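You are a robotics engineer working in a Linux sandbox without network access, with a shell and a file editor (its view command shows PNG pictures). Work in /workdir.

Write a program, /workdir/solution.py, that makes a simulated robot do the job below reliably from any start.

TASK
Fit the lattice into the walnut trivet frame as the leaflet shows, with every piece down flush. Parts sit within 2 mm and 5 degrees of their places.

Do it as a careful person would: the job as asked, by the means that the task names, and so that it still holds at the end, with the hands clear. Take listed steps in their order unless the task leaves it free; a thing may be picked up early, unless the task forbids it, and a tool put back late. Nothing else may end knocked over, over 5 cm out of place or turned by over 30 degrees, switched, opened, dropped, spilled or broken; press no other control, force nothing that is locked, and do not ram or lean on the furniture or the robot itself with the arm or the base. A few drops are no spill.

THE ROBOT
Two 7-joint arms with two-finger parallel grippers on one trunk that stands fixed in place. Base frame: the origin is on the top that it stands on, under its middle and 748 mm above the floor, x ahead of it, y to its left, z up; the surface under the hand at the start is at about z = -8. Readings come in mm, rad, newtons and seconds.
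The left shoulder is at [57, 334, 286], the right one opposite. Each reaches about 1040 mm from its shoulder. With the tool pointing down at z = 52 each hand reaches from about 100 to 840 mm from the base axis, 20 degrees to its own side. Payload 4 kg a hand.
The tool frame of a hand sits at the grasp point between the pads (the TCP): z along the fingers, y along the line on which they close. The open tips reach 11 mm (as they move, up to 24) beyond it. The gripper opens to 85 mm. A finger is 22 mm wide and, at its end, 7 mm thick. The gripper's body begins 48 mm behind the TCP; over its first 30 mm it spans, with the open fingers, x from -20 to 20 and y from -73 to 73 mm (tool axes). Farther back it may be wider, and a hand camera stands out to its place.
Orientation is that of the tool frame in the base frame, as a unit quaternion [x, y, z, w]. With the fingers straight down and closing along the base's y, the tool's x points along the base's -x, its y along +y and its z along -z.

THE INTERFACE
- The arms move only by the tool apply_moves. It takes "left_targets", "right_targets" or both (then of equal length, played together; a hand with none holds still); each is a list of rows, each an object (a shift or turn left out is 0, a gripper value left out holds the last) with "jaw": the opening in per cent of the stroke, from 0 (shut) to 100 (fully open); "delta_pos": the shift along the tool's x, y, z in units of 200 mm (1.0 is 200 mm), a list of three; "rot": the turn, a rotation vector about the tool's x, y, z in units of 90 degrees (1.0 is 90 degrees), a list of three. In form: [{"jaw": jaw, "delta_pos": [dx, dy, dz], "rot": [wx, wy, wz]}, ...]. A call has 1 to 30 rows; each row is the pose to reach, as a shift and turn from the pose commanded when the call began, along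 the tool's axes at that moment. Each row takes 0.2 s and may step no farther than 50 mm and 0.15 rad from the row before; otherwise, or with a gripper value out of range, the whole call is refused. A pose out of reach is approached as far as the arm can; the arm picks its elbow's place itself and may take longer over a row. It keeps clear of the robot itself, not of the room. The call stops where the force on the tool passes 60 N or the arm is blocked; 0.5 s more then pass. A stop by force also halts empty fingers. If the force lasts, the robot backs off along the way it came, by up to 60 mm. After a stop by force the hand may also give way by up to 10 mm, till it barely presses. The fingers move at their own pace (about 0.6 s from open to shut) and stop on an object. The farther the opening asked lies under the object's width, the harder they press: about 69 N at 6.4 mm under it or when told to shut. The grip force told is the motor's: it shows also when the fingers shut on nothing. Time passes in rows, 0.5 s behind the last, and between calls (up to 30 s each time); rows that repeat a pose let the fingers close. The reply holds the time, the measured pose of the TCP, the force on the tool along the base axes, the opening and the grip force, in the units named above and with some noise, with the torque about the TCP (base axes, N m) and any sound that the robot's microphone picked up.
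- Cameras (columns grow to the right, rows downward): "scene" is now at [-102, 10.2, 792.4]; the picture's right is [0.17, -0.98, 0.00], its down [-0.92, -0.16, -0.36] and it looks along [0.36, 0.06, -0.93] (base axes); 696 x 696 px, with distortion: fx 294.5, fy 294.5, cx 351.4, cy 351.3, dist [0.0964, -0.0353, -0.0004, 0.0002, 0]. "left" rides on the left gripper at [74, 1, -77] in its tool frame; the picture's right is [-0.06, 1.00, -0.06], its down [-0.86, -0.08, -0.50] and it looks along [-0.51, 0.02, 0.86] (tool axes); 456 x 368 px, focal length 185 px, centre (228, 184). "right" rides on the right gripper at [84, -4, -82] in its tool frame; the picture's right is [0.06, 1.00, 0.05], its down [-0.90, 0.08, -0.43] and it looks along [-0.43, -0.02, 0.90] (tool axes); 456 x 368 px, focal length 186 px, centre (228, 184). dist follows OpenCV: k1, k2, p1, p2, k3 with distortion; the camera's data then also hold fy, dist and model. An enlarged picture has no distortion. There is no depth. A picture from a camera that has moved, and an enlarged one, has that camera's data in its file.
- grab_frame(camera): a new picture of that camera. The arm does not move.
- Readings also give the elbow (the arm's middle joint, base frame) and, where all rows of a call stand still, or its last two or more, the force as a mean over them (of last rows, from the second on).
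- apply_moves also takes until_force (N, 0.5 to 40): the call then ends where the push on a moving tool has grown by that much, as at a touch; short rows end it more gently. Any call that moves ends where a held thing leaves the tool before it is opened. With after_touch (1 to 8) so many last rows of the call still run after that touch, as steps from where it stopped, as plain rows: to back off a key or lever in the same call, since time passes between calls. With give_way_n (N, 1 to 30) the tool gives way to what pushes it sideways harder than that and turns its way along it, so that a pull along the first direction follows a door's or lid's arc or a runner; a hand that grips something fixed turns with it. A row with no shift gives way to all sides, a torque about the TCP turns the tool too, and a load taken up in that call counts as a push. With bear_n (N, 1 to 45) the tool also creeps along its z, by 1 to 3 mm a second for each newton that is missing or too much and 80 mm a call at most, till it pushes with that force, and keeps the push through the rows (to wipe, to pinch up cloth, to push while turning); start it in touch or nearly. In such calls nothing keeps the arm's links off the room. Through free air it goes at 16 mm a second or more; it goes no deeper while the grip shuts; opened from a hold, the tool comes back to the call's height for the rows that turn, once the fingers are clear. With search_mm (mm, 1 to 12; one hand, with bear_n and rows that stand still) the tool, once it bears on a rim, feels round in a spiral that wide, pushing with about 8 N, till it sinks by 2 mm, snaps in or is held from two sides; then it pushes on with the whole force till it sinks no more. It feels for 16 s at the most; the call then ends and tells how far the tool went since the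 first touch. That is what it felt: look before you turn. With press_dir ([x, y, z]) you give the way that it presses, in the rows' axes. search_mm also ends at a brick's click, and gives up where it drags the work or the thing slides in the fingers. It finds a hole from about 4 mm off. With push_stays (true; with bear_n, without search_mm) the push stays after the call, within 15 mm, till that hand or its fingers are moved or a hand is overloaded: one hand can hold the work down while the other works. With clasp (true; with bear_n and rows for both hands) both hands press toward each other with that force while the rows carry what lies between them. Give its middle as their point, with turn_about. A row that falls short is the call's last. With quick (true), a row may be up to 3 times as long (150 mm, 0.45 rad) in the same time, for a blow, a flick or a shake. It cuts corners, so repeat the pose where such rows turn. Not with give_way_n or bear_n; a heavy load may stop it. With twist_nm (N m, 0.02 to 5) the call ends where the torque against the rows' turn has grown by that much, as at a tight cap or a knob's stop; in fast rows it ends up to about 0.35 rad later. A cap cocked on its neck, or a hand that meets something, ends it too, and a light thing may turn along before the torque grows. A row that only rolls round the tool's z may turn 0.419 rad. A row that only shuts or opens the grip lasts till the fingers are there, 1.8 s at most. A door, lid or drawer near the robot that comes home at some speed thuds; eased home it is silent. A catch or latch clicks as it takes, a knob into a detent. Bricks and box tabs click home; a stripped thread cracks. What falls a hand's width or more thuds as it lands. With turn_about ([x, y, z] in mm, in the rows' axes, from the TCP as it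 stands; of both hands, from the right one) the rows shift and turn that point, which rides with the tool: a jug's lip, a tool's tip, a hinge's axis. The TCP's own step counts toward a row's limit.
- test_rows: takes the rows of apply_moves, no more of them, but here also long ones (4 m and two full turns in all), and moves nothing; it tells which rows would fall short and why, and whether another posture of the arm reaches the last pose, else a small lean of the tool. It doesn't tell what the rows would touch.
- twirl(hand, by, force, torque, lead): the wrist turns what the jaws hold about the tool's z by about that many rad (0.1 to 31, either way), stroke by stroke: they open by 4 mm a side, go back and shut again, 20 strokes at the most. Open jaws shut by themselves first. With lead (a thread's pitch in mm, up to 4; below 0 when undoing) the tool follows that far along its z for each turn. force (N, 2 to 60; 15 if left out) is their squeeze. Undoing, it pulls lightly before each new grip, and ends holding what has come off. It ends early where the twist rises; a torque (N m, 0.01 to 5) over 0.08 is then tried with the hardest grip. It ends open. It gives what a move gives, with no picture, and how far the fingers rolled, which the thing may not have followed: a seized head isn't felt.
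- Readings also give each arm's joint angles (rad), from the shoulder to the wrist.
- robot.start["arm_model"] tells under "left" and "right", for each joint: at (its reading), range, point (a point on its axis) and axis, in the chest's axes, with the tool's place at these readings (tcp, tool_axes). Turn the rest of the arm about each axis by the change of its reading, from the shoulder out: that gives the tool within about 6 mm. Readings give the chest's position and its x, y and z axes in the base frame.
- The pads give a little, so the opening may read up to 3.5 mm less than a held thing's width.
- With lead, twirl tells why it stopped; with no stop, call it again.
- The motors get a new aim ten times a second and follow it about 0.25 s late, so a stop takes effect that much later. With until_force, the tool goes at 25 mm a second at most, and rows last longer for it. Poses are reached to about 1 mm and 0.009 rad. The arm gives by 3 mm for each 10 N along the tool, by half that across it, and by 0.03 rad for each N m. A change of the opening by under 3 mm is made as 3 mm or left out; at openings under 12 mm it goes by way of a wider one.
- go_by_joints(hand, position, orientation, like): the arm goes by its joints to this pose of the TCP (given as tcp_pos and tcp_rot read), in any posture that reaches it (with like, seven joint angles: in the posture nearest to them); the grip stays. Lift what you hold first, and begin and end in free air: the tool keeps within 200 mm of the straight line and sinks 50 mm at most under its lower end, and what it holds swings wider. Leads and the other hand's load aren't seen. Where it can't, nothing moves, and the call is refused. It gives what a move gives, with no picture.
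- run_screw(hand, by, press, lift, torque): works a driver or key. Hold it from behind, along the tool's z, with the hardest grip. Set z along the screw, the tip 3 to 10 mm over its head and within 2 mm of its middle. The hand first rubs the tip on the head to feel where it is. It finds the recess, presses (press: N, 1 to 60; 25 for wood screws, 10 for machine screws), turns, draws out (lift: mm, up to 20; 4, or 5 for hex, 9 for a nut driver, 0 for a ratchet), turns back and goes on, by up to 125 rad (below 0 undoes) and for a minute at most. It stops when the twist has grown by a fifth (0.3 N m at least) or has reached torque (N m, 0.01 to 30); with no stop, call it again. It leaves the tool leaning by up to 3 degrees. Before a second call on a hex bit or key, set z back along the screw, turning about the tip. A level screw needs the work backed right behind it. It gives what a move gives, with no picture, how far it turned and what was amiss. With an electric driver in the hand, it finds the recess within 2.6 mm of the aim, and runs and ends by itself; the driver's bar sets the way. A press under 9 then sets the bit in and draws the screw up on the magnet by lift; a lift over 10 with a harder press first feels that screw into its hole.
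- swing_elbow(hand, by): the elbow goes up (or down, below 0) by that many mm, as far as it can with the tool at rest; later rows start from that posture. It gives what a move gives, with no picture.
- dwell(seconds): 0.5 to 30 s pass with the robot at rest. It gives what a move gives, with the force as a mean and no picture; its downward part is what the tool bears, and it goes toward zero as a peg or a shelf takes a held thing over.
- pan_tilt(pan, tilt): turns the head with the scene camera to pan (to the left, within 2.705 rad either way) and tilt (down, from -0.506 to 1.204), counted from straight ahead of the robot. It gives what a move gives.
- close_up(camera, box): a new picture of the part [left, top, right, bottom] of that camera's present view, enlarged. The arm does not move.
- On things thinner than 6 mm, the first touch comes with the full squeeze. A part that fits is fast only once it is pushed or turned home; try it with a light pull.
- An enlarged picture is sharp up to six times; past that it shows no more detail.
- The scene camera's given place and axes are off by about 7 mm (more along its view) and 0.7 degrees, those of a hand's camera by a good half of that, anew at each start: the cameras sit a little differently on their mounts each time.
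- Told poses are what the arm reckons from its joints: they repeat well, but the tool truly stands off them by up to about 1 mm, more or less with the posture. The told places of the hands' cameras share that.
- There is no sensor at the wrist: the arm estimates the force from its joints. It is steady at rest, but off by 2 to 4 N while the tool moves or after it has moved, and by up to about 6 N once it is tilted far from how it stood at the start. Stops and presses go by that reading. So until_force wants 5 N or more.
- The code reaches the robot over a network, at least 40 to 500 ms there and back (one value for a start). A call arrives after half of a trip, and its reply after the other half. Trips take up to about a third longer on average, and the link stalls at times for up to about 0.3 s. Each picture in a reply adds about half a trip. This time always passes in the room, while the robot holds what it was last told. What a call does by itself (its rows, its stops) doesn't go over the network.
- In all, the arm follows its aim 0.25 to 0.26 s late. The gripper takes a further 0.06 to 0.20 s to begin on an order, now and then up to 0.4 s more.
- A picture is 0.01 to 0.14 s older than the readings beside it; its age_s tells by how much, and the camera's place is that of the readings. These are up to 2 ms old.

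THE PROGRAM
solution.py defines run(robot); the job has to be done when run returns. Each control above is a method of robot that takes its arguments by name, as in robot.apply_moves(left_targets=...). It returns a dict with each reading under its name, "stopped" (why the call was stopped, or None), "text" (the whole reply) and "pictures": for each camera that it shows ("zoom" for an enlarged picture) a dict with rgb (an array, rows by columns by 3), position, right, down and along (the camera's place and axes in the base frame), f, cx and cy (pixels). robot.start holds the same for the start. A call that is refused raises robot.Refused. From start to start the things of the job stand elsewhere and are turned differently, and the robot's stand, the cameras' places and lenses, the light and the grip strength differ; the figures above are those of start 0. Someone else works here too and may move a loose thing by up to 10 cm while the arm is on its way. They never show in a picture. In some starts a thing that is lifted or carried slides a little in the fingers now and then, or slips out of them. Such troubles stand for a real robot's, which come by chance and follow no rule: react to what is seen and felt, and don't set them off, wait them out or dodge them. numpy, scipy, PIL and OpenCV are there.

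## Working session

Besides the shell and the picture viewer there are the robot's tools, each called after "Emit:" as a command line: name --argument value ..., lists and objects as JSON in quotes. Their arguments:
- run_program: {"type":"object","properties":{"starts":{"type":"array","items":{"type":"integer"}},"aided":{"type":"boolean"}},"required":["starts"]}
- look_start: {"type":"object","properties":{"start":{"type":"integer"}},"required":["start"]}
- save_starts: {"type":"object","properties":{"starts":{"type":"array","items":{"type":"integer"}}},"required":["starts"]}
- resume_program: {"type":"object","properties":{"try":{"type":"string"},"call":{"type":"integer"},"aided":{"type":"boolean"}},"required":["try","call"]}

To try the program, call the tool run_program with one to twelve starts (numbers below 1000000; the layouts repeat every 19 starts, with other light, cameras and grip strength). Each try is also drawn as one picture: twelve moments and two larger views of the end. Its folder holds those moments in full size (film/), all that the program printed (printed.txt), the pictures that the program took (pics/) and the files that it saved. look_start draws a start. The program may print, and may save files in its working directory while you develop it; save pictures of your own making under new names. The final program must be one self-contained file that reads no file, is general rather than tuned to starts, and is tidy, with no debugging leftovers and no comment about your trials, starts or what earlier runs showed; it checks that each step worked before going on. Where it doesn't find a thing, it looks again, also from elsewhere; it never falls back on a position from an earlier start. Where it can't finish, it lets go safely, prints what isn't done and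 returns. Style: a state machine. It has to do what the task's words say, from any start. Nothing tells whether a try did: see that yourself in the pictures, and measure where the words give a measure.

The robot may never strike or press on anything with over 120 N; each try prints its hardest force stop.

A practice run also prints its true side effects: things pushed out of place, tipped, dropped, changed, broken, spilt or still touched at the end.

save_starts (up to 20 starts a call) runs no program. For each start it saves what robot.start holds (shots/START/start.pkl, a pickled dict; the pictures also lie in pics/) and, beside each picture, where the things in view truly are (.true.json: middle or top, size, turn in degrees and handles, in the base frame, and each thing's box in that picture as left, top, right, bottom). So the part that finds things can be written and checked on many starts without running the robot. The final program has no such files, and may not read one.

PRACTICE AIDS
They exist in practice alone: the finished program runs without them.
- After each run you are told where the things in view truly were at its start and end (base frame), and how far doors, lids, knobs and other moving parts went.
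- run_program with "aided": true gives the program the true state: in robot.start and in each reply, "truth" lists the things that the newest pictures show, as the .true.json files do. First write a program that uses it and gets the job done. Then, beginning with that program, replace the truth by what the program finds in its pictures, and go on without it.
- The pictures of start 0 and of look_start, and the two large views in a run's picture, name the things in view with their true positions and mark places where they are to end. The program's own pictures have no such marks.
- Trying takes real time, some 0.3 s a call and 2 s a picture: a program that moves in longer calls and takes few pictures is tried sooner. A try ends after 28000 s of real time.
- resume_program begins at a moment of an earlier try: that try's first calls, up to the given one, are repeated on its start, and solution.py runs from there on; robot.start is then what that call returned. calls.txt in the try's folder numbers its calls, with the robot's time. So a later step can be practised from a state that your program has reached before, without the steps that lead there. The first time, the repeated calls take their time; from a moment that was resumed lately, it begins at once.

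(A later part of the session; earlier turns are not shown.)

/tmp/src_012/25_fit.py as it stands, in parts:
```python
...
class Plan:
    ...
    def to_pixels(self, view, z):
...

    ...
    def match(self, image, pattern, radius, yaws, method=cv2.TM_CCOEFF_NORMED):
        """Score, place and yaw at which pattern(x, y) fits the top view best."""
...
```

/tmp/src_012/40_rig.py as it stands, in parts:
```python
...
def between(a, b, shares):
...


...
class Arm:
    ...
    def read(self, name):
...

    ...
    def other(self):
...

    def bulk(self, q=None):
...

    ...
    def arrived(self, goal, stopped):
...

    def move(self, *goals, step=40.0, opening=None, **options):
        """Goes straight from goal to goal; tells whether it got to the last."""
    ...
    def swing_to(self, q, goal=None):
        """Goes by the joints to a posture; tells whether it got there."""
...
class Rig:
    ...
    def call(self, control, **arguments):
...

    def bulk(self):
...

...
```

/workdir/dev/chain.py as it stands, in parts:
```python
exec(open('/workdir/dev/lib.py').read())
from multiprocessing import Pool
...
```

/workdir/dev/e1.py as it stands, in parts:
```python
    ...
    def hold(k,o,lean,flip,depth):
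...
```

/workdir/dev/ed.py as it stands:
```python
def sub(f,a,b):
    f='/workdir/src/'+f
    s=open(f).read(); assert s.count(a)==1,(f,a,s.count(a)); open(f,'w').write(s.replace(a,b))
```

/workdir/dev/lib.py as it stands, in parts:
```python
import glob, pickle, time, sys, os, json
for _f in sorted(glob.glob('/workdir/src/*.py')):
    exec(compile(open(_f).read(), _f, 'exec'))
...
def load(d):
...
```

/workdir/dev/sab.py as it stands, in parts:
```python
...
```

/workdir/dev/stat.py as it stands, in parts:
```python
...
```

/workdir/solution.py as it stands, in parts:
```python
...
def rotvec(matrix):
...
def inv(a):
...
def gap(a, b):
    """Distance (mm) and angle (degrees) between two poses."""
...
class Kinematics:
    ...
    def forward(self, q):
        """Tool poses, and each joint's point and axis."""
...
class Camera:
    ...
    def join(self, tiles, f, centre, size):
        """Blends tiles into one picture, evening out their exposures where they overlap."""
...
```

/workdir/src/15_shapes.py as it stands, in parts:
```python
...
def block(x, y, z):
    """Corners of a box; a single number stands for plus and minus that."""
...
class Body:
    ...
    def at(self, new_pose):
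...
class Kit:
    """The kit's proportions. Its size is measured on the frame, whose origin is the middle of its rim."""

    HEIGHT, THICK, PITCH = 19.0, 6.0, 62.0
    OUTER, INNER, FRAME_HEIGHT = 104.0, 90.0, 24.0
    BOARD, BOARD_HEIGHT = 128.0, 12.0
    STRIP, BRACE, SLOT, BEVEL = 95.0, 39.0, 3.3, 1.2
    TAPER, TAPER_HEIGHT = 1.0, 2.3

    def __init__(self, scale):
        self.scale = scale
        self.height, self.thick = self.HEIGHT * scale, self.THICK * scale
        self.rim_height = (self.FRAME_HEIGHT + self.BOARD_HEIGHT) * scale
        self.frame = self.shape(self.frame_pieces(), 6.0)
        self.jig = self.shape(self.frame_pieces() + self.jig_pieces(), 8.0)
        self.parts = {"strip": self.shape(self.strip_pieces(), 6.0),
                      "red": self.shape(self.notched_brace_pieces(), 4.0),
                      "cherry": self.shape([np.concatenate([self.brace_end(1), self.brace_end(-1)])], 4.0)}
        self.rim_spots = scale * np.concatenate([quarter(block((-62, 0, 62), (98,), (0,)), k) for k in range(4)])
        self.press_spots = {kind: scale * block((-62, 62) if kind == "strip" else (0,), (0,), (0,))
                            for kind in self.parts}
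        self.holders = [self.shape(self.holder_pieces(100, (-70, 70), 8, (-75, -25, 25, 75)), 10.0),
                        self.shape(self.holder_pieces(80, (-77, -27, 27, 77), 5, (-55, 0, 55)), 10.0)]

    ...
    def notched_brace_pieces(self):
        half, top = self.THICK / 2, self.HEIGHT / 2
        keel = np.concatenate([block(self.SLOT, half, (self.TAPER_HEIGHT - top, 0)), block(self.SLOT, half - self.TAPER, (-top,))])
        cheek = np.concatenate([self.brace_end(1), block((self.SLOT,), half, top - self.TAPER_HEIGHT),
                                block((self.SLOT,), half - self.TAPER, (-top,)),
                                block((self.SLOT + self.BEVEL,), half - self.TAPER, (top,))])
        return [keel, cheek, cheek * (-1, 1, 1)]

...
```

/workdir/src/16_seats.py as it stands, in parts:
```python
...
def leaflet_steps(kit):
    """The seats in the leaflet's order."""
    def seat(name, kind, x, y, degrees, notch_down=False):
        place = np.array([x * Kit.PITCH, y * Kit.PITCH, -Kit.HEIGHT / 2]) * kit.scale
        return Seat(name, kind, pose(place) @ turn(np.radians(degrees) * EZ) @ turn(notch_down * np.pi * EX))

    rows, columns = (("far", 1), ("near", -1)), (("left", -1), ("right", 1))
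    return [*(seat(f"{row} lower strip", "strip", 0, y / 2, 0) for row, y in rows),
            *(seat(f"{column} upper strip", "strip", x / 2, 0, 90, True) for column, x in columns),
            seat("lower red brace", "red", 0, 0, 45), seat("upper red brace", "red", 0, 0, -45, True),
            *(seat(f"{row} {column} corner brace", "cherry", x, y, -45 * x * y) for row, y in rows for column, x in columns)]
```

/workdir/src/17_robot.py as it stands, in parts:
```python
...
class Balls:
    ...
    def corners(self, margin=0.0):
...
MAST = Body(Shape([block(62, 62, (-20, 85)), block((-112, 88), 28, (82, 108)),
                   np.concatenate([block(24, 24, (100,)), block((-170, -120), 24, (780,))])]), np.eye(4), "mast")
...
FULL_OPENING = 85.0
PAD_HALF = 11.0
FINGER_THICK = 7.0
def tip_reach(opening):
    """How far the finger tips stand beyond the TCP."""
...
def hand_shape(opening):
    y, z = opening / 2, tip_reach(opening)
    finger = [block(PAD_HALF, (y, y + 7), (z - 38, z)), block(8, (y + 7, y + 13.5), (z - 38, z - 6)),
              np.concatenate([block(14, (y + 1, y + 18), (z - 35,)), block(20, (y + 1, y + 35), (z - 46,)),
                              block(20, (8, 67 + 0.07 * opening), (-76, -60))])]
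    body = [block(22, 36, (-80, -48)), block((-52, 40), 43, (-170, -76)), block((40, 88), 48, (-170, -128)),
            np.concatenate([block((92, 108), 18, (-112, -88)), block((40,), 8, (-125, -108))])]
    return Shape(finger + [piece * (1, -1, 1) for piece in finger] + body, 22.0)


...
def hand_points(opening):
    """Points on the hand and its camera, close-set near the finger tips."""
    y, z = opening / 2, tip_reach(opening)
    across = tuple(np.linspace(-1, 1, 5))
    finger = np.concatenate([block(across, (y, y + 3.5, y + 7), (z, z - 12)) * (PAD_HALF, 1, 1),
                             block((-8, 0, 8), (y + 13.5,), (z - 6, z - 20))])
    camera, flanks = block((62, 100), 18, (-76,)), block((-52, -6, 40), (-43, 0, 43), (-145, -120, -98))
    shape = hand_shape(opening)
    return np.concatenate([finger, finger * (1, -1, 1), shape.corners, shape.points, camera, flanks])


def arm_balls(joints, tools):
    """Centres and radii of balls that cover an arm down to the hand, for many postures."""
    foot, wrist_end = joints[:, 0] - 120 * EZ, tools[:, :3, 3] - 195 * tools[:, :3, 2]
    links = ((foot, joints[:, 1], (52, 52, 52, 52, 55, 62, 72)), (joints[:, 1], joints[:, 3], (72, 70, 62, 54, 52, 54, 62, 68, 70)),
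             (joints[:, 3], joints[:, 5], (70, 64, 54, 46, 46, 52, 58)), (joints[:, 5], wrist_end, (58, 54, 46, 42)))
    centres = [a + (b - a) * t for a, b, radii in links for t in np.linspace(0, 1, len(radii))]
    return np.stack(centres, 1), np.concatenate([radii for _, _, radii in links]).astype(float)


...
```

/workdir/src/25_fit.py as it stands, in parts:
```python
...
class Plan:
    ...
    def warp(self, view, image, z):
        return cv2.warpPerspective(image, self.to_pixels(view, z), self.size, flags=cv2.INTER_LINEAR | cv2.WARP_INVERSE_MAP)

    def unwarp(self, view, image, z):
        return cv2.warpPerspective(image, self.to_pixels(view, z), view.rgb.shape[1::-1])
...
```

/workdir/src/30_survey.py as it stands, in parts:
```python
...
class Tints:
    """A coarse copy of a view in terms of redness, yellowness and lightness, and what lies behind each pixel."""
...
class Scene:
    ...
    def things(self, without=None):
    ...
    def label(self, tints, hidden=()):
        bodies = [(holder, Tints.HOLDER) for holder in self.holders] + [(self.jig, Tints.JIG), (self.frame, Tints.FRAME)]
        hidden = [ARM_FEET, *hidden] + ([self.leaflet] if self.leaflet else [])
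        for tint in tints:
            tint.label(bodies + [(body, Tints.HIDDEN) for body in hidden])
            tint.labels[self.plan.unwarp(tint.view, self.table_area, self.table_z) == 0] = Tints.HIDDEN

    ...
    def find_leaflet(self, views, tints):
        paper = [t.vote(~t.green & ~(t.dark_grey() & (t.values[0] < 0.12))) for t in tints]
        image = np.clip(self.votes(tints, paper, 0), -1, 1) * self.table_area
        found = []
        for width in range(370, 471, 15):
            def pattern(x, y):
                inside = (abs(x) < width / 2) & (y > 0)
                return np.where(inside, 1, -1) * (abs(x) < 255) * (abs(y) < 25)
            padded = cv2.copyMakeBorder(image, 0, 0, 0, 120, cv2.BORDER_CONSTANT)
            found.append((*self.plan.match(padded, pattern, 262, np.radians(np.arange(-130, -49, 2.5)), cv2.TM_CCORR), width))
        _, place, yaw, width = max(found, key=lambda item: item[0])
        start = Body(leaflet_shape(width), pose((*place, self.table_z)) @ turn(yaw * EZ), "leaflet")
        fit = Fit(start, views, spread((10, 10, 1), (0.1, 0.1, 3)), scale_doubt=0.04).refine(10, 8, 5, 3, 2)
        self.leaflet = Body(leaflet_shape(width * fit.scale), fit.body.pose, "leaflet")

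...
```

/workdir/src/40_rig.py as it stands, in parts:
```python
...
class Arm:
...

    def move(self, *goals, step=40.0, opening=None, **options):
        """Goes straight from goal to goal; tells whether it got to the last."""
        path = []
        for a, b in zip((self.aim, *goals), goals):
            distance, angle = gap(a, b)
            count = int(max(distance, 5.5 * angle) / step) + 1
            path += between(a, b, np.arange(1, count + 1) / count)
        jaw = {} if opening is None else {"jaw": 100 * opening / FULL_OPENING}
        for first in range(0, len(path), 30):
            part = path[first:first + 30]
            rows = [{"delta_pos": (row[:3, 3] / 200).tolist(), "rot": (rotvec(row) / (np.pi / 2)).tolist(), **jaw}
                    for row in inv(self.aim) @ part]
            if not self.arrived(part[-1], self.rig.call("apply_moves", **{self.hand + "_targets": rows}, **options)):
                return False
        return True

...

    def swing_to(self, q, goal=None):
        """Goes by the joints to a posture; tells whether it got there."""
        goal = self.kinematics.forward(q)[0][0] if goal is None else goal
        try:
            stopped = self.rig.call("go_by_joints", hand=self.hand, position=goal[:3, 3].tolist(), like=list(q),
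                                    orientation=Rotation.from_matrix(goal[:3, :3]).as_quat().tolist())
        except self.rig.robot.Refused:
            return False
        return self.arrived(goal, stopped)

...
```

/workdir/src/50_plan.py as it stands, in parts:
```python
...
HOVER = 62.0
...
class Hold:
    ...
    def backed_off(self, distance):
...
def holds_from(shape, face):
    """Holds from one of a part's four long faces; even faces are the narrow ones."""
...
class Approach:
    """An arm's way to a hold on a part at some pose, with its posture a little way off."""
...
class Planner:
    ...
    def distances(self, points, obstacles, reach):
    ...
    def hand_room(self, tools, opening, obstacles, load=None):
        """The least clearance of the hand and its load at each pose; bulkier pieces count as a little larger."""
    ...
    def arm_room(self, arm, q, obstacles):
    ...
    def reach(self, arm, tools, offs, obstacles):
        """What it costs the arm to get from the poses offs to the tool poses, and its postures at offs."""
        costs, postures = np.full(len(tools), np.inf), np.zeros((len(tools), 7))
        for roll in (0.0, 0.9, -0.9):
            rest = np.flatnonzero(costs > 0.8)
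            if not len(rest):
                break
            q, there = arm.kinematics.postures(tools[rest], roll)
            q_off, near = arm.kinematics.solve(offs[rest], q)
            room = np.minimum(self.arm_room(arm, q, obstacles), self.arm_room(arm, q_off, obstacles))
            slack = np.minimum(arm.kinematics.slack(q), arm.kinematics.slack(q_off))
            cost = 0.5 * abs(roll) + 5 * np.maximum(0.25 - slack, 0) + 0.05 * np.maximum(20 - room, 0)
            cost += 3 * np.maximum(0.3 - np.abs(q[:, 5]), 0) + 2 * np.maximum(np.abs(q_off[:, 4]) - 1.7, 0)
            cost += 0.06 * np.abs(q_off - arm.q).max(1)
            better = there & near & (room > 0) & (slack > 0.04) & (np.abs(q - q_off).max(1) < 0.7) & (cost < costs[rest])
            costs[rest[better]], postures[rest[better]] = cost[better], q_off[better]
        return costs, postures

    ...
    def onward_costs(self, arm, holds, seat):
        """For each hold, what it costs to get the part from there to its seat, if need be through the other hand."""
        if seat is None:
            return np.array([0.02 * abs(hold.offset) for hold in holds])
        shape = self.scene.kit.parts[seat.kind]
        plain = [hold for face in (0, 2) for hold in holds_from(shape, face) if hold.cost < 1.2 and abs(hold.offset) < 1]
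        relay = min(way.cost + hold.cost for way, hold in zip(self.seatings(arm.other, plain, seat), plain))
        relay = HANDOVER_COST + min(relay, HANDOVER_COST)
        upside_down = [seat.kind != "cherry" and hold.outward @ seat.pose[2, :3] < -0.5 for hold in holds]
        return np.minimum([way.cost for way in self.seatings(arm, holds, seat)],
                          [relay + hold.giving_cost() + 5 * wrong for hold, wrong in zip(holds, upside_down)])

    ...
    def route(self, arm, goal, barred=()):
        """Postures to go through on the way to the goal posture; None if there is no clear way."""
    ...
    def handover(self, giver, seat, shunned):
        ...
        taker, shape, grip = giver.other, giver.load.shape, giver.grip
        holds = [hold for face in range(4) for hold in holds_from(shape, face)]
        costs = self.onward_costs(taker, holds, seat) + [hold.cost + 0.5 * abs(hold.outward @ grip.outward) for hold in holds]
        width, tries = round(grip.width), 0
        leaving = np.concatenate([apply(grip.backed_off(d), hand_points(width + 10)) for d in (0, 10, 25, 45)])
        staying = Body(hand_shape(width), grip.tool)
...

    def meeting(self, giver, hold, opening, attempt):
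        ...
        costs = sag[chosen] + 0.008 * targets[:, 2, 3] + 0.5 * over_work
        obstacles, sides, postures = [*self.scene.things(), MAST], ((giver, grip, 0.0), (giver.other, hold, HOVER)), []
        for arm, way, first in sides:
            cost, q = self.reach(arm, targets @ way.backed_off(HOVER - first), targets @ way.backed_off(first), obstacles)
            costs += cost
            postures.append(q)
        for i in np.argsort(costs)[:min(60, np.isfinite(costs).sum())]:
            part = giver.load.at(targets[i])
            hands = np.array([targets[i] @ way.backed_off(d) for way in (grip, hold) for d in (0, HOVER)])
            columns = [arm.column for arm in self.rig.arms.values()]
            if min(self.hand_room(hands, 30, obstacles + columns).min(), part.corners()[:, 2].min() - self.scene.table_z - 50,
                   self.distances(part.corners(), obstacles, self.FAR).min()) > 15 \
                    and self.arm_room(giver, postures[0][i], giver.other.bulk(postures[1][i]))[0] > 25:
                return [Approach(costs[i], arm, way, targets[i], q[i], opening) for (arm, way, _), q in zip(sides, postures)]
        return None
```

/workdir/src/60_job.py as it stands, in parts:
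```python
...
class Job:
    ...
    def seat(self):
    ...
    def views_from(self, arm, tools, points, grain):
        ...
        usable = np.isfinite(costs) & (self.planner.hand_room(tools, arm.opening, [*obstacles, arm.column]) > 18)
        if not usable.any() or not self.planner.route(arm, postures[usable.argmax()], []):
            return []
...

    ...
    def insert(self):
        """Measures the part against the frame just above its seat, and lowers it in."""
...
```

```bash
cd /workdir && cp -r src /tmp/src_backup && cat > /tmp/e.py <<'E'
import sys; sys.path.insert(0,'/workdir/dev')
from ed import sub
sub('15_shapes.py','''        keel = np.concatenate([block(self.SLOT, half, (self.TAPER_HEIGHT - top, 0)), block(self.SLOT, half - self.TAPER, (-top,))])
''','''        keel = np.concatenate([block(self.SLOT, half, (self.TAPER_HEIGHT - top, 0)),
                               block(self.SLOT, half - self.TAPER, (-top,))])
''')
sub('16_seats.py','''            *(seat(f"{row} {column} corner brace", "cherry", x, y, -45 * x * y) for row, y in rows for column, x in columns)]''',
'''            *(seat(f"{row} {column} corner brace", "cherry", x, y, -45 * x * y)
              for row, y in rows for column, x in columns)]''')
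sub('17_robot.py','''    links = ((foot, joints[:, 1], (52, 52, 52, 52, 55, 62, 72)), (joints[:, 1], joints[:, 3], (72, 70, 62, 54, 52, 54, 62, 68, 70)),
             (joints[:, 3], joints[:, 5], (70, 64, 54, 46, 46, 52, 58)), (joints[:, 5], wrist_end, (58, 54, 46, 42)))
''','''    links = ((foot, joints[:, 1], (52, 52, 52, 52, 55, 62, 72)),
             (joints[:, 1], joints[:, 3], (72, 70, 62, 54, 52, 54, 62, 68, 70)),
             (joints[:, 3], joints[:, 5], (70, 64, 54, 46, 46, 52, 58)),
             (joints[:, 5], wrist_end, (58, 54, 46, 42)))
''')
sub('17_robot.py','''    y, z = opening / 2, tip_reach(opening)
    finger = [block(PAD_HALF, (y, y + 7), (z - 38, z)), block(8, (y + 7, y + 13.5), (z - 38, z - 6)),
''','''    y, z = opening / 2, tip_reach(opening)
    back = y + FINGER_THICK
    finger = [block(PAD_HALF, (y, back), (z - 38, z)), block(8, (back, back + 6.5), (z - 38, z - 6)),
''')
sub('17_robot.py','''    across = tuple(np.linspace(-1, 1, 5))
    finger = np.concatenate([block(across, (y, y + 3.5, y + 7), (z, z - 12)) * (PAD_HALF, 1, 1),
                             block((-8, 0, 8), (y + 13.5,), (z - 6, z - 20))])
''','''    back = y + FINGER_THICK
    finger = np.concatenate([block(np.linspace(-PAD_HALF, PAD_HALF, 5), np.linspace(y, back, 3), (z, z - 12)),
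                             block((-8, 0, 8), (back + 6.5,), (z - 6, z - 20))])
''')
sub('25_fit.py','''        return cv2.warpPerspective(image, self.to_pixels(view, z), self.size, flags=cv2.INTER_LINEAR | cv2.WARP_INVERSE_MAP)
''','''        return cv2.warpPerspective(image, self.to_pixels(view, z), self.size,
                                   flags=cv2.INTER_LINEAR | cv2.WARP_INVERSE_MAP)
''')
sub('30_survey.py','''        bodies = [(holder, Tints.HOLDER) for holder in self.holders] + [(self.jig, Tints.JIG), (self.frame, Tints.FRAME)]
''','''        bodies = [(holder, Tints.HOLDER) for holder in self.holders]
        bodies += [(self.jig, Tints.JIG), (self.frame, Tints.FRAME)]
''')
sub('30_survey.py','''        found = []
        for width in range(370, 471, 15):
''','''        padded = cv2.copyMakeBorder(image, 0, 0, 0, 120, cv2.BORDER_CONSTANT)
        yaws, found = np.radians(np.arange(-130, -49, 2.5)), []
        for width in range(370, 471, 15):
''')
sub('30_survey.py','''            padded = cv2.copyMakeBorder(image, 0, 0, 0, 120, cv2.BORDER_CONSTANT)
            found.append((*self.plan.match(padded, pattern, 262, np.radians(np.arange(-130, -49, 2.5)), cv2.TM_CCORR), width))
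''','''            found.append((*self.plan.match(padded, pattern, 262, yaws, cv2.TM_CCORR), width))
''')
sub('50_plan.py','''            better = there & near & (room > 0) & (slack > 0.04) & (np.abs(q - q_off).max(1) < 0.7) & (cost < costs[rest])
''','''            usable = there & near & (room > 0) & (slack > 0.04) & (np.abs(q - q_off).max(1) < 0.7)
            better = usable & (cost < costs[rest])
''')
sub('50_plan.py','''        plain = [hold for face in (0, 2) for hold in holds_from(shape, face) if hold.cost < 1.2 and abs(hold.offset) < 1]
''','''        plain = [hold for face in (0, 2) for hold in holds_from(shape, face)
                 if hold.cost < 1.2 and abs(hold.offset) < 1]
''')
sub('50_plan.py','''        costs = self.onward_costs(taker, holds, seat) + [hold.cost + 0.5 * abs(hold.outward @ grip.outward) for hold in holds]
''','''        costs = self.onward_costs(taker, holds, seat)
        costs += [hold.cost + 0.5 * abs(hold.outward @ grip.outward) for hold in holds]
''')
sub('50_plan.py','''        obstacles, sides, postures = [*self.scene.things(), MAST], ((giver, grip, 0.0), (giver.other, hold, HOVER)), []
        for arm, way, first in sides:
            cost, q = self.reach(arm, targets @ way.backed_off(HOVER - first), targets @ way.backed_off(first), obstacles)
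''','''        obstacles, columns = [*self.scene.things(), MAST], [arm.column for arm in self.rig.arms.values()]
        sides, postures = ((giver, grip, 0.0), (giver.other, hold, HOVER)), []
        for arm, way, off in sides:
            cost, q = self.reach(arm, targets @ way.backed_off(HOVER - off), targets @ way.backed_off(off), obstacles)
''')
sub('50_plan.py','''            part = giver.load.at(targets[i])
            hands = np.array([targets[i] @ way.backed_off(d) for way in (grip, hold) for d in (0, HOVER)])
            columns = [arm.column for arm in self.rig.arms.values()]
            if min(self.hand_room(hands, 30, obstacles + columns).min(), part.corners()[:, 2].min() - self.scene.table_z - 50,
                   self.distances(part.corners(), obstacles, self.FAR).min()) > 15 \\
                    and self.arm_room(giver, postures[0][i], giver.other.bulk(postures[1][i]))[0] > 25:
                return [Approach(costs[i], arm, way, targets[i], q[i], opening) for (arm, way, _), q in zip(sides, postures)]
''','''            corners = giver.load.at(targets[i]).corners()
            hands = np.array([targets[i] @ way.backed_off(d) for way in (grip, hold) for d in (0, HOVER)])
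            room = min(self.hand_room(hands, 30, obstacles + columns).min(),
                       self.distances(corners, obstacles, self.FAR).min(),
                       corners[:, 2].min() - self.scene.table_z - 50)
            if room > 15 and self.arm_room(giver, postures[0][i], giver.other.bulk(postures[1][i]))[0] > 25:
                return [Approach(costs[i], arm, way, targets[i], q[i], opening)
                        for (arm, way, _), q in zip(sides, postures)]
''')
sub('40_rig.py','''    def move(self, *goals, step=40.0, opening=None, **options):
        """Goes straight from goal to goal; tells whether it got to the last."""
        path = []
        for a, b in zip((self.aim, *goals), goals):
            distance, angle = gap(a, b)
            count = int(max(distance, 5.5 * angle) / step) + 1
            path += between(a, b, np.arange(1, count + 1) / count)
        jaw = {} if opening is None else {"jaw": 100 * opening / FULL_OPENING}
        for first in range(0, len(path), 30):
            part = path[first:first + 30]
            rows = [{"delta_pos": (row[:3, 3] / 200).tolist(), "rot": (rotvec(row) / (np.pi / 2)).tolist(), **jaw}
                    for row in inv(self.aim) @ part]
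            if not self.arrived(part[-1], self.rig.call("apply_moves", **{self.hand + "_targets": rows}, **options)):
''','''    def move(self, goal, step=40.0, **options):
        """Goes straight to the goal; tells whether it got there."""
        distance, angle = gap(self.aim, goal)
        count = int(max(distance, 5.5 * angle) / step) + 1
        path = between(self.aim, goal, np.arange(1, count + 1) / count)
        for first in range(0, len(path), 30):
            leg = path[first:first + 30]
            rows = [{"delta_pos": (row[:3, 3] / 200).tolist(), "rot": (rotvec(row) / (np.pi / 2)).tolist()}
                    for row in inv(self.aim) @ leg]
            if not self.arrived(leg[-1], self.rig.call("apply_moves", **{self.hand + "_targets": rows}, **options)):
''')
sub('40_rig.py','''    def swing_to(self, q, goal=None):
        """Goes by the joints to a posture; tells whether it got there."""
        goal = self.kinematics.forward(q)[0][0] if goal is None else goal
''','''    def swing_to(self, q):
        """Goes by the joints to a posture; tells whether it got there."""
        goal = self.kinematics.forward(q)[0][0]
''')
sub('60_job.py','self.planner.route(arm, postures[usable.argmax()], []):','self.planner.route(arm, postures[usable.argmax()]):')
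E
python3 /tmp/e.py && grep -n "\.move(" src/*.py dev/sab.py | awk -F'move\\(' '{print $2}' | head -40; awk 'length > 120 {print FILENAME": "FNR": "length}' src/*.py
cat > dev/build.sh <<'E'
#!/bin/bash
# usage: build.sh [extra files appended]; with none, the notes are left out
cd /workdir
python3 - "$@" <<'P'
import glob,sys,re
parts=[open(f).read().strip('\n') for f in sorted(glob.glob('src/*.py'))+sys.argv[1:]]
text='\n\n\n'.join(parts)+'\n'
if not sys.argv[1:]:
    text=re.sub(r'(?m)^ *self\.note\(.*\n','',text)
open('solution.py','w').write(text)
P
python3 -c "import ast;ast.parse(open('/workdir/solution.py').read())" && wc -l solution.py
E
dev/build.sh dev/trace.py dev/sab.py
```

```text
away @ arm.aim, step=12)
raised(arm.aim, max(380 - arm.aim[2, 3], 0)))
raised(tool, 6), until_force=6)
raised(tool, -4), step=1.2, until_force=6)
pose(self.shift) @ arm.aim, step=4, bear_n=5)
raised(arm.aim, HOVER), step=12)
target @ hold.backed_off(32), step=20), "the hand didn't get over the part")
target @ hold.backed_off(4 * hold.to_ground), until_force=7) and hold.to_ground:
target @ hold.backed_off(-3), step=1.2, until_force=6)
raised(arm.aim, HOVER), step=15)
part.pose @ take.hold.backed_off(40), step=20)
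part.pose @ take.hold.tool, until_force=7) and self.close_on(take, part)):
part.pose @ take.hold.backed_off(HOVER), step=15)
raised(self.way.target @ arm.grip.tool, height + 16), step=20)
raised(tool, height + 4), step=8), "the hand didn't get over the seat")
aside @ raised(tool, arm.tool[2, 3] - tool[2, 3] + 2), step=2)
aside @ goal, step=2, until_force=8)
raised(tool, 20))
raised(tool, -2 - force / 3), step=2, until_force=force)
raised(tool, 20 if len(heights) <= len(tops) else HOVER))
raised(arm.aim, self.scene.table_z - 3 - lowest), step=3, until_force=6)
raised(arm.aim, rise), step=12)
pose(25 * d - 8 * EX + 12 * EZ) @ arm.aim @ turn(_rng.uniform(-0.35, 0.35) * EZ))
pose(9 * d - 15 * EZ) @ arm.aim @ turn(_rng.uniform(-0.1, 0.1) * EZ))
raised(arm.aim, 15))
pose((job.scene.frame.centre + e - arm.held().centre) * (1, 1, 0)) @ arm.aim, until_force=12)
2097 solution.py
```

Emit:
run_program --starts '[15207,380001]' --aided true

```text
start 15207: the program ran to its end; ended at 1277 s after 1500 calls; force stops 0; side effects: none; picture: runs/018_start15207/film.png
truly, at the start (base frame, mm): long lattice strip middle [-1.0, 515.0, 3.0], turned -65.0 degrees; long lattice strip middle [401.0, 628.0, -4.0], turned 91.0 degrees; long lattice strip middle [300.0, 558.0, 12.0], turned 95.0 degrees; long lattice strip middle [352.0, 563.0, 12.0], turned 95.0 degrees; cherry corner brace middle [146.0, 43.0, 3.0], turned 128.0 degrees; cherry corner brace middle [501.0, -161.0, 3.0], turned -105.0 degrees; cherry corner brace middle [186.0, -45.0, 3.0], turned 67.0 degrees; cherry corner brace middle [63.0, -128.0, 3.0], turned 47.0 degrees; red notched brace middle [427.0, -105.0, 3.0], turned 97.0 degrees; red notched brace middle [357.0, -65.0,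 12.0], turned 98.0 degrees; brace holder middle [292.0, -19.0, 1.0], turned -82.0 degrees; walnut trivet frame middle [286.0, 243.0, 18.0], turned -85.0 degrees; strip holder middle [274.0, 556.0, 1.0], turned -85.0 degrees; trivet leaflet middle [563.0, 304.0, 120.0], turned -90.0 degrees
truly, at the end (base frame, mm): long lattice strip middle [318.0, 246.0, 21.0], turned 95.0 degrees; long lattice strip middle [253.0, 240.0, 21.0], turned 95.0 degrees; long lattice strip middle [288.0, 211.0, 21.0], turned 5.0 degrees; long lattice strip middle [282.0, 276.0, 21.0], turned 5.0 degrees; cherry corner brace middle [214.0, 303.0, 21.0], turned -129.0 degrees; cherry corner brace middle [344.0, 314.0, 21.0], turned -39.0 degrees; cherry corner brace middle [356.0, 184.0, 21.0], turned 50.0 degrees; cherry corner brace middle [226.0, 173.0, 21.0], turned -40.0 degrees; red notched brace middle [285.0, 243.0, 21.0], turned 140.0 degrees; red notched brace middle [285.0, 243.0, 21.0], turned 50.0 degrees; trivet leaflet middle [563.0, 304.0, 120.0], turned -90.0 degrees; strip holder middle [273.0, 556.0, 1.0], turned -85.0 degrees
The far lower strip is in.
INSERT: the part slipped out of the fingers
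The near lower strip is in.
The left upper strip is in.
The right upper strip is in.
PRESS: the lower red brace is -2.2 mm off the rim's height
PRESS: the lower red brace is -2.4 mm off the rim's height
PRESS: the lower red brace is -2.8 mm off the rim's height
The lower red brace is in.
INSERT: the part slipped out of the fingers
The upper red brace is in.
The far left corner brace is in.
The far right corner brace is in.
INSERT: the part slipped out of the fingers
The near left corner brace is in.
INSERT: the part slipped out of the fingers
The near right corner brace is in.
Done: every piece is in and down flush.

start 380001: the program ran to its end; ended at 750 s after 1014 calls; force stops 0; side effects: none; picture: runs/018_start380001/film.png
truly, at the start (base frame, mm): long lattice strip middle [179.0, 26.0, 6.0], turned -72.0 degrees; long lattice strip middle [505.0, 283.0, 6.0], turned 79.0 degrees; long lattice strip middle [339.0, 316.0, 15.0], turned 110.0 degrees; long lattice strip middle [390.0, 335.0, 15.0], turned 110.0 degrees; cherry corner brace middle [192.0, -357.0, 6.0], turned -144.0 degrees; cherry corner brace middle [451.0, -219.0, 11.0], turned -138.0 degrees; cherry corner brace middle [120.0, -126.0, 6.0], turned 116.0 degrees; cherry corner brace middle [500.0, -355.0, 6.0], turned -170.0 degrees; red notched brace middle [192.0, -127.0, 6.0], turned -89.0 degrees; red notched brace middle [395.0, -356.0, 15.0], turned 88.0 degrees; trivet leaflet middle [664.0, 21.0, 136.0], turned -87.0 degrees; walnut trivet frame middle [358.0, -15.0, 21.0], turned -88.0 degrees; brace holder middle [338.0, -298.0, 4.0], turned -92.0 degrees; strip holder middle [314.0, 307.0, 4.0], turned -70.0 degrees
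truly, at the end (base frame, mm): long lattice strip middle [324.0, -15.0, 24.0], turned -88.0 degrees; long lattice strip middle [391.0, -14.0, 24.0], turned 92.0 degrees; long lattice strip middle [358.0, -48.0, 24.0], turned 2.0 degrees; long lattice strip middle [357.0, 19.0, 24.0], turned 2.0 degrees; cherry corner brace middle [292.0, -83.0, 24.0], turned 137.0 degrees; cherry corner brace middle [426.0, -79.0, 24.0], turned -133.0 degrees; cherry corner brace middle [422.0, 54.0, 24.0], turned -44.0 degrees; cherry corner brace middle [289.0, 50.0, 24.0], turned -134.0 degrees; red notched brace middle [357.0, -15.0, 24.0], turned -43.0 degrees; red notched brace middle [357.0, -15.0, 24.0], turned -133.0 degrees
The far lower strip is in.
INSERT: the part slipped out of the fingers
The near lower strip is in.
The left upper strip is in.
INSERT: the part slipped out of the fingers
The right upper strip is in.
The lower red brace is in.
INSERT: the part slipped out of the fingers
The upper red brace is in.
INSERT: the part slipped out of the fingers
The far left corner brace is in.
The far right corner brace is in.
The near left corner brace is in.
The near right corner brace is in.
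Done: every piece is in and down flush.
```

```bash
cd /workdir && python3 dev/stat.py 018; grep -n "lower red" runs/018_start15207/o.txt | head; awk '/-> lower red/{f=1} f{print} /-> upper red/{if(f) exit}' runs/018_start15207/o.txt | cut -c1-220 | head -150
```

```text
start15207  pre 0.77 load 0.68 multi 1 frame 0.68 seat 0.58 proud -2.8..0.2 downF 0 more 2 SURV 9 HAND 4 DRAG 0 PUT 0 RECO 7 refused 0 cpu 70
start380001 pre 0.81 load 0.80 multi 0 frame 0.73 seat 0.75 proud -0.2..0.3 downF 0 more 0 SURV 6 HAND 2 DRAG 0 PUT 0 RECO 4 refused 0 cpu 0
104:  -> lower red brace left [ 427. -104.    2.] cost 0.5 off 0 lean -15 w 6 open 20
119:  !! Setback("the lower red brace is -2.2 mm off the rim's height") 
131:  !! Setback("the lower red brace is -2.4 mm off the rim's height") 
138:  -> lower red brace left [285. 244.  20.] cost 0.6 off 0 lean 15 w 6 open 20
153:  !! Setback("the lower red brace is -2.8 mm off the rim's height") 
160:  -> lower red brace right [285. 244.  20.] cost 0.2 off 0 lean -0 w 6 open 20
  -> lower red brace left [ 427. -104.    2.] cost 0.5 off 0 lean -15 w 6 open 20
PICK t=437
  060 pre 0.92 <0.4 -0.4 0.3|0.7 0.2 0.1> F [-1.  1. -0.] w 20.0
  061 at <-0.2 -0.4 -0.1|0.0 0.1 -0.1> F [-2. -1.  1.] w 20.0
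INSPECT t=450
  062 load 0.86 1 <-0.4 -0.1 -0.2|0.6 -0.2 0.3> F [-1. -2. -2.] w 6.5
INSERT t=450
  063 frame [0.82 0.76 0.79] <-0.3 -0.2 0.1|0.0 0.0 -0.0> F [-1. -0.  0.] w 6.5
  064 load 0.83 1 <0.2 -0.1 0.3|0.1 -0.0 0.0> F [-1. -0.  0.] w 6.5
  065 down True <-0.1 -0.0 -0.5|0.0 0.0 0.0> <-0.5 -0.1 -0.3|-0.1 0.0 0.1> F [-1.  0. -0.] w 6.5
PRESS t=463
  066 press <-0.0 -0.2 -1.4|0.1 -0.1 -0.0> F [-0. -0.  1.] w 12.7
  067 press <0.8 0.2 0.7|-0.1 -0.1 0.0> F [-1. -0.  0.] w 12.7
  068 frame [0.86 0.76] <0.0 -0.2 0.5|0.1 0.0 -0.0> F [-2.  0. -1.] w 12.7
  069 seated 0.85 -2.20 <-1.0 0.2 -0.0|-0.0 -0.1 0.2> F [-2.  0. -1.] w 12.7
  !! Setback("the lower red brace is -2.2 mm off the rim's height") 
RECOVER t=477
SURVEY t=477
  070 survey [0.8  0.81 0.83] 6 F [-1. -1.  1.] w 84.8
  parts r[285 244  20] c[147  43   2] r[358 -64  11] c[  63 -127    2] c[ 501 -160    2] c[187 -44   2]
  cpu 16
CHOOSE t=484
PRESS t=484
  072 press <-0.3 -0.4 -1.2|-0.2 -0.1 -0.2> F [-3. -1.  0.] w 13.2
  073 press <1.1 -0.3 0.9|-0.2 -0.1 -0.2> F [-1. -2.  2.] w 13.2
  074 frame [0.87 0.75] <-0.0 -0.1 0.2|0.0 0.0 0.0> F [-2.  1. -1.] w 13.2
  075 seated 0.82 -2.40 <-1.0 0.7 0.2|-0.0 -0.1 1.1> F [-2.  1. -1.] w 13.2
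  !! Setback("the lower red brace is -2.4 mm off the rim's height") 
RECOVER t=525
SURVEY t=525
  076 survey [0.8  0.81 0.83] 6 F [-2.  0.  0.] w 85.3
  parts r[285 244  20] c[147  43   2] r[358 -64  11] c[  63 -127    2] c[ 501 -160    2] c[187 -44   2]
  cpu 16
CHOOSE t=532
  -> lower red brace left [285. 244.  20.] cost 0.6 off 0 lean 15 w 6 open 20
PICK t=532
  078 pre 0.77 <-0.1 0.4 -0.1|-0.3 -0.5 -0.1> F [-2.  0.  2.] w 20.5
  079 at <-0.9 -0.1 -0.2|-0.0 0.1 -0.2> F [-0.  0.  2.] w 20.5
INSPECT t=569
  080 load 0.84 1 <-0.3 -0.0 -0.0|-0.0 0.6 0.3> F [-2.  2. -0.] w 6.5
INSERT t=569
  081 frame [0.82 0.73 0.8 ] <-0.3 -0.0 0.3|0.1 0.0 0.0> F [-2.  1.  1.] w 6.5
  082 load 0.81 1 <0.1 0.1 0.2|0.3 -0.2 -0.1> F [-2.  1.  1.] w 6.5
  083 down True <-0.1 0.0 -0.5|0.0 0.0 0.0> <0.0 -0.3 -0.7|0.2 -0.0 0.1> F [-2.  0. -0.] w 6.5
PRESS t=580
  084 press <0.1 -0.8 -1.2|0.2 0.2 -0.0> F [-1.  0.  1.] w 12.7
  085 press <1.2 0.5 1.4|0.1 0.2 -0.0> F [-0. -2.  1.] w 12.7
  086 frame [0.86 0.73] <-0.0 -0.3 0.3|0.0 0.0 0.1> F [-1. -0. -1.] w 12.7
  087 seated 0.85 -2.80 <-0.7 0.8 0.1|-0.0 -0.0 0.5> F [-1. -0. -1.] w 12.7
  !! Setback("the lower red brace is -2.8 mm off the rim's height") 
RECOVER t=594
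SURVEY t=594
  088 survey [0.77 0.81 0.83] 6 F [-2.  0. -2.] w 85.3
  parts r[285 244  20] c[  64 -127    2] c[147  43   2] r[358 -65  11] c[ 501 -160    2] c[187 -44   2]
  cpu 16
CHOOSE t=601
  -> lower red brace right [285. 244.  20.] cost 0.2 off 0 lean -0 w 6 open 20
PICK t=601
  090 pre 0.82 <-0.8 -0.1 -0.2|-0.2 -0.2 -0.1> F [ 1. -3.  2.] w 20.5
  091 at <0.5 -0.2 0.2|0.1 0.1 -0.2> F [-0. -2.  1.] w 20.5
INSPECT t=641
  092 load 0.81 1 <-0.0 -0.8 -0.5|0.1 0.4 0.1> F [-0. -1.  1.] w 6.5
INSERT t=641
  093 frame [0.83 0.78 0.68] <-0.0 -0.7 -0.5|0.0 0.0 -0.0> F [ 1. -1.  1.] w 6.5
  094 load 0.81 1 <0.6 0.2 0.4|-0.2 0.2 -0.1> F [ 1. -1.  1.] w 6.5
  095 down True <-0.0 -0.0 -0.5|0.0 0.0 0.0> <-0.2 0.6 -0.9|-0.1 -0.1 0.1> F [ 1. -1.  4.] w 6.5
PRESS t=652
  096 press <-0.4 0.2 -1.3|0.1 0.1 -0.0> F [-1. -3.  4.] w 12.7
  097 press <0.0 2.8 -0.6|-0.5 0.0 -0.0> F [ 2. -2. 12.] w 13.2
  098 frame [0.85 0.79] <-0.4 -0.5 -0.0|0.1 0.0 -0.0> F [ 2. -1.  0.] w 12.7
  099 seated 0.88 -0.70 <-0.2 0.8 0.1|-0.1 0.0 0.3> F [ 2. -1.  0.] w 12.7
CHOOSE t=666
  -> upper red brace right [358. -65.  11.] cost 0.1 off 0 lean 0 w 6 open 20
```

```bash
cd /workdir && grep -n "seated\|cpu\|more\|SABOT" runs/018_start15207/o.txt | cut -c1-160
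```

```text
7:  cpu 9
10:  cpu 9
25:  013 seated 0.90 0.10 <-0.2 0.1 0.1|-0.0 0.1 0.0> F [-2. -0. -0.] w 12.7
39:SABOTAGE near lower strip 0
44:  cpu 8
67:  037 seated 0.90 0.10 <0.3 0.0 0.1|0.0 -0.0 0.1> F [-2. -1. -1.] w 12.7
70:  cpu 9
85:  048 seated 0.98 0.10 <0.4 0.0 0.1|-0.0 -0.0 -0.1> F [-2.  1. -0.] w 12.7
102:  059 seated 0.97 0.00 <-0.2 -0.4 0.1|0.1 -0.0 0.0> F [-0. -1. -3.] w 12.7
118:  069 seated 0.85 -2.20 <-1.0 0.2 -0.0|-0.0 -0.1 0.2> F [-2.  0. -1.] w 12.7
124:  cpu 16
130:  075 seated 0.82 -2.40 <-1.0 0.7 0.2|-0.0 -0.1 1.1> F [-2.  1. -1.] w 13.2
136:  cpu 16
152:  087 seated 0.85 -2.80 <-0.7 0.8 0.1|-0.0 -0.0 0.5> F [-1. -0. -1.] w 12.7
158:  cpu 16
174:  099 seated 0.88 -0.70 <-0.2 0.8 0.1|-0.1 0.0 0.3> F [ 2. -1.  0.] w 12.7
182:SABOTAGE upper red brace 1
187:  cpu 17
203:  114 seated 0.81 -0.10 <-0.1 0.2 -0.2|0.0 0.0 -0.8> F [ 0. -1. -0.] w 12.7
219:  124 seated 0.91 -0.30 <-0.2 -0.3 0.2|-0.1 0.1 0.6> F [ 1. -1.  0.] w 12.7
235:  134 seated 0.75 -0.60 <-0.0 -0.3 0.0|-0.1 0.0 0.0> F [ 2. -3. -0.] w 12.7
243:SABOTAGE near left corner brace 2
247:  139 more 2 F [ 1.  1. -2.] w 85.3
248:  140 more 2 F [ 1. -1.  1.] w 85.3
250:  cpu 70
272:  155 seated 0.58 0.20 <0.1 -0.4 -0.0|0.0 -0.1 0.5> F [ 1. -1.  0.] w 12.7
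280:SABOTAGE near right corner brace 2
285:  cpu 18
307:  174 seated 0.84 -0.20 <-0.4 0.9 -0.0|-0.1 0.3 0.4> F [ 1. -1. -0.] w 12.7
312:  cpu 17
```

View /workdir/runs/018_start15207/film.png

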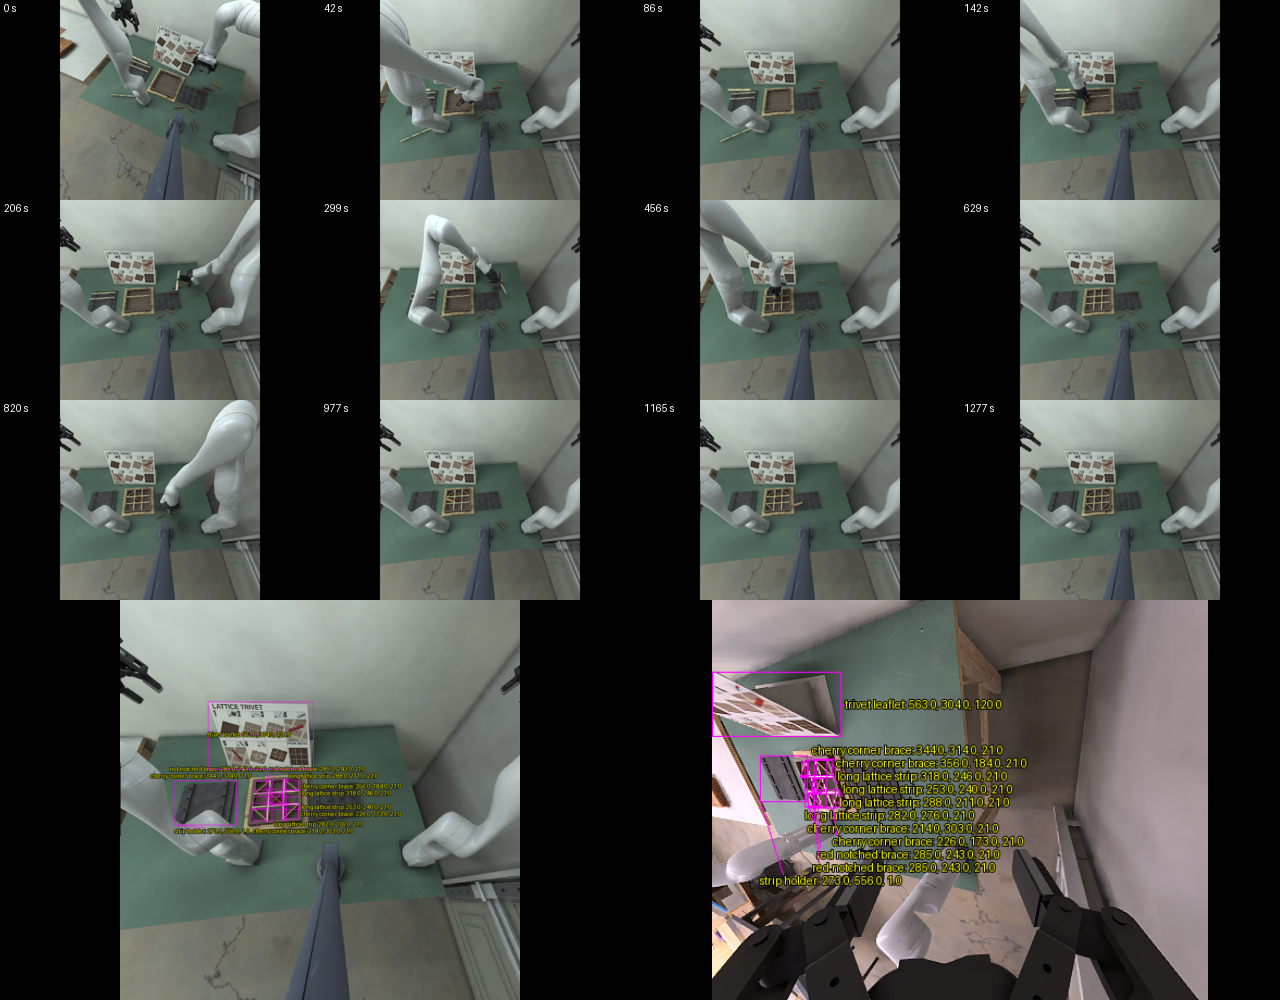

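```bash
cd /workdir && cat > /tmp/e.py <<'E'
import sys; sys.path.insert(0,'/workdir/dev')
from ed import sub
sub('15_shapes.py','''        self.press_spots = {kind: scale * block((-62, 62) if kind == "strip" else (0,), (0,), (0,))
                            for kind in self.parts}
''','''        self.press_spots = {kind: scale * block(along, (0,), (0,)) for kind, along in self.CLEAR_OF_NOTCHES.items()}
''')
sub('15_shapes.py','''    TAPER, TAPER_HEIGHT = 1.0, 2.3
''','''    TAPER, TAPER_HEIGHT = 1.0, 2.3
    CLEAR_OF_NOTCHES = {"strip": (-62, 62), "red": (-18, 18), "cherry": (0,)}
''')
E
python3 /tmp/e.py && dev/build.sh dev/trace.py; python3 -c "
for s in (76000,76001,76002,76003,76004,76005,76006,76007,76008): print(s, s%19)"
```

```text
2069 solution.py
76000 0
76001 1
76002 2
76003 3
76004 4
76005 5
76006 6
76007 7
76008 8
```

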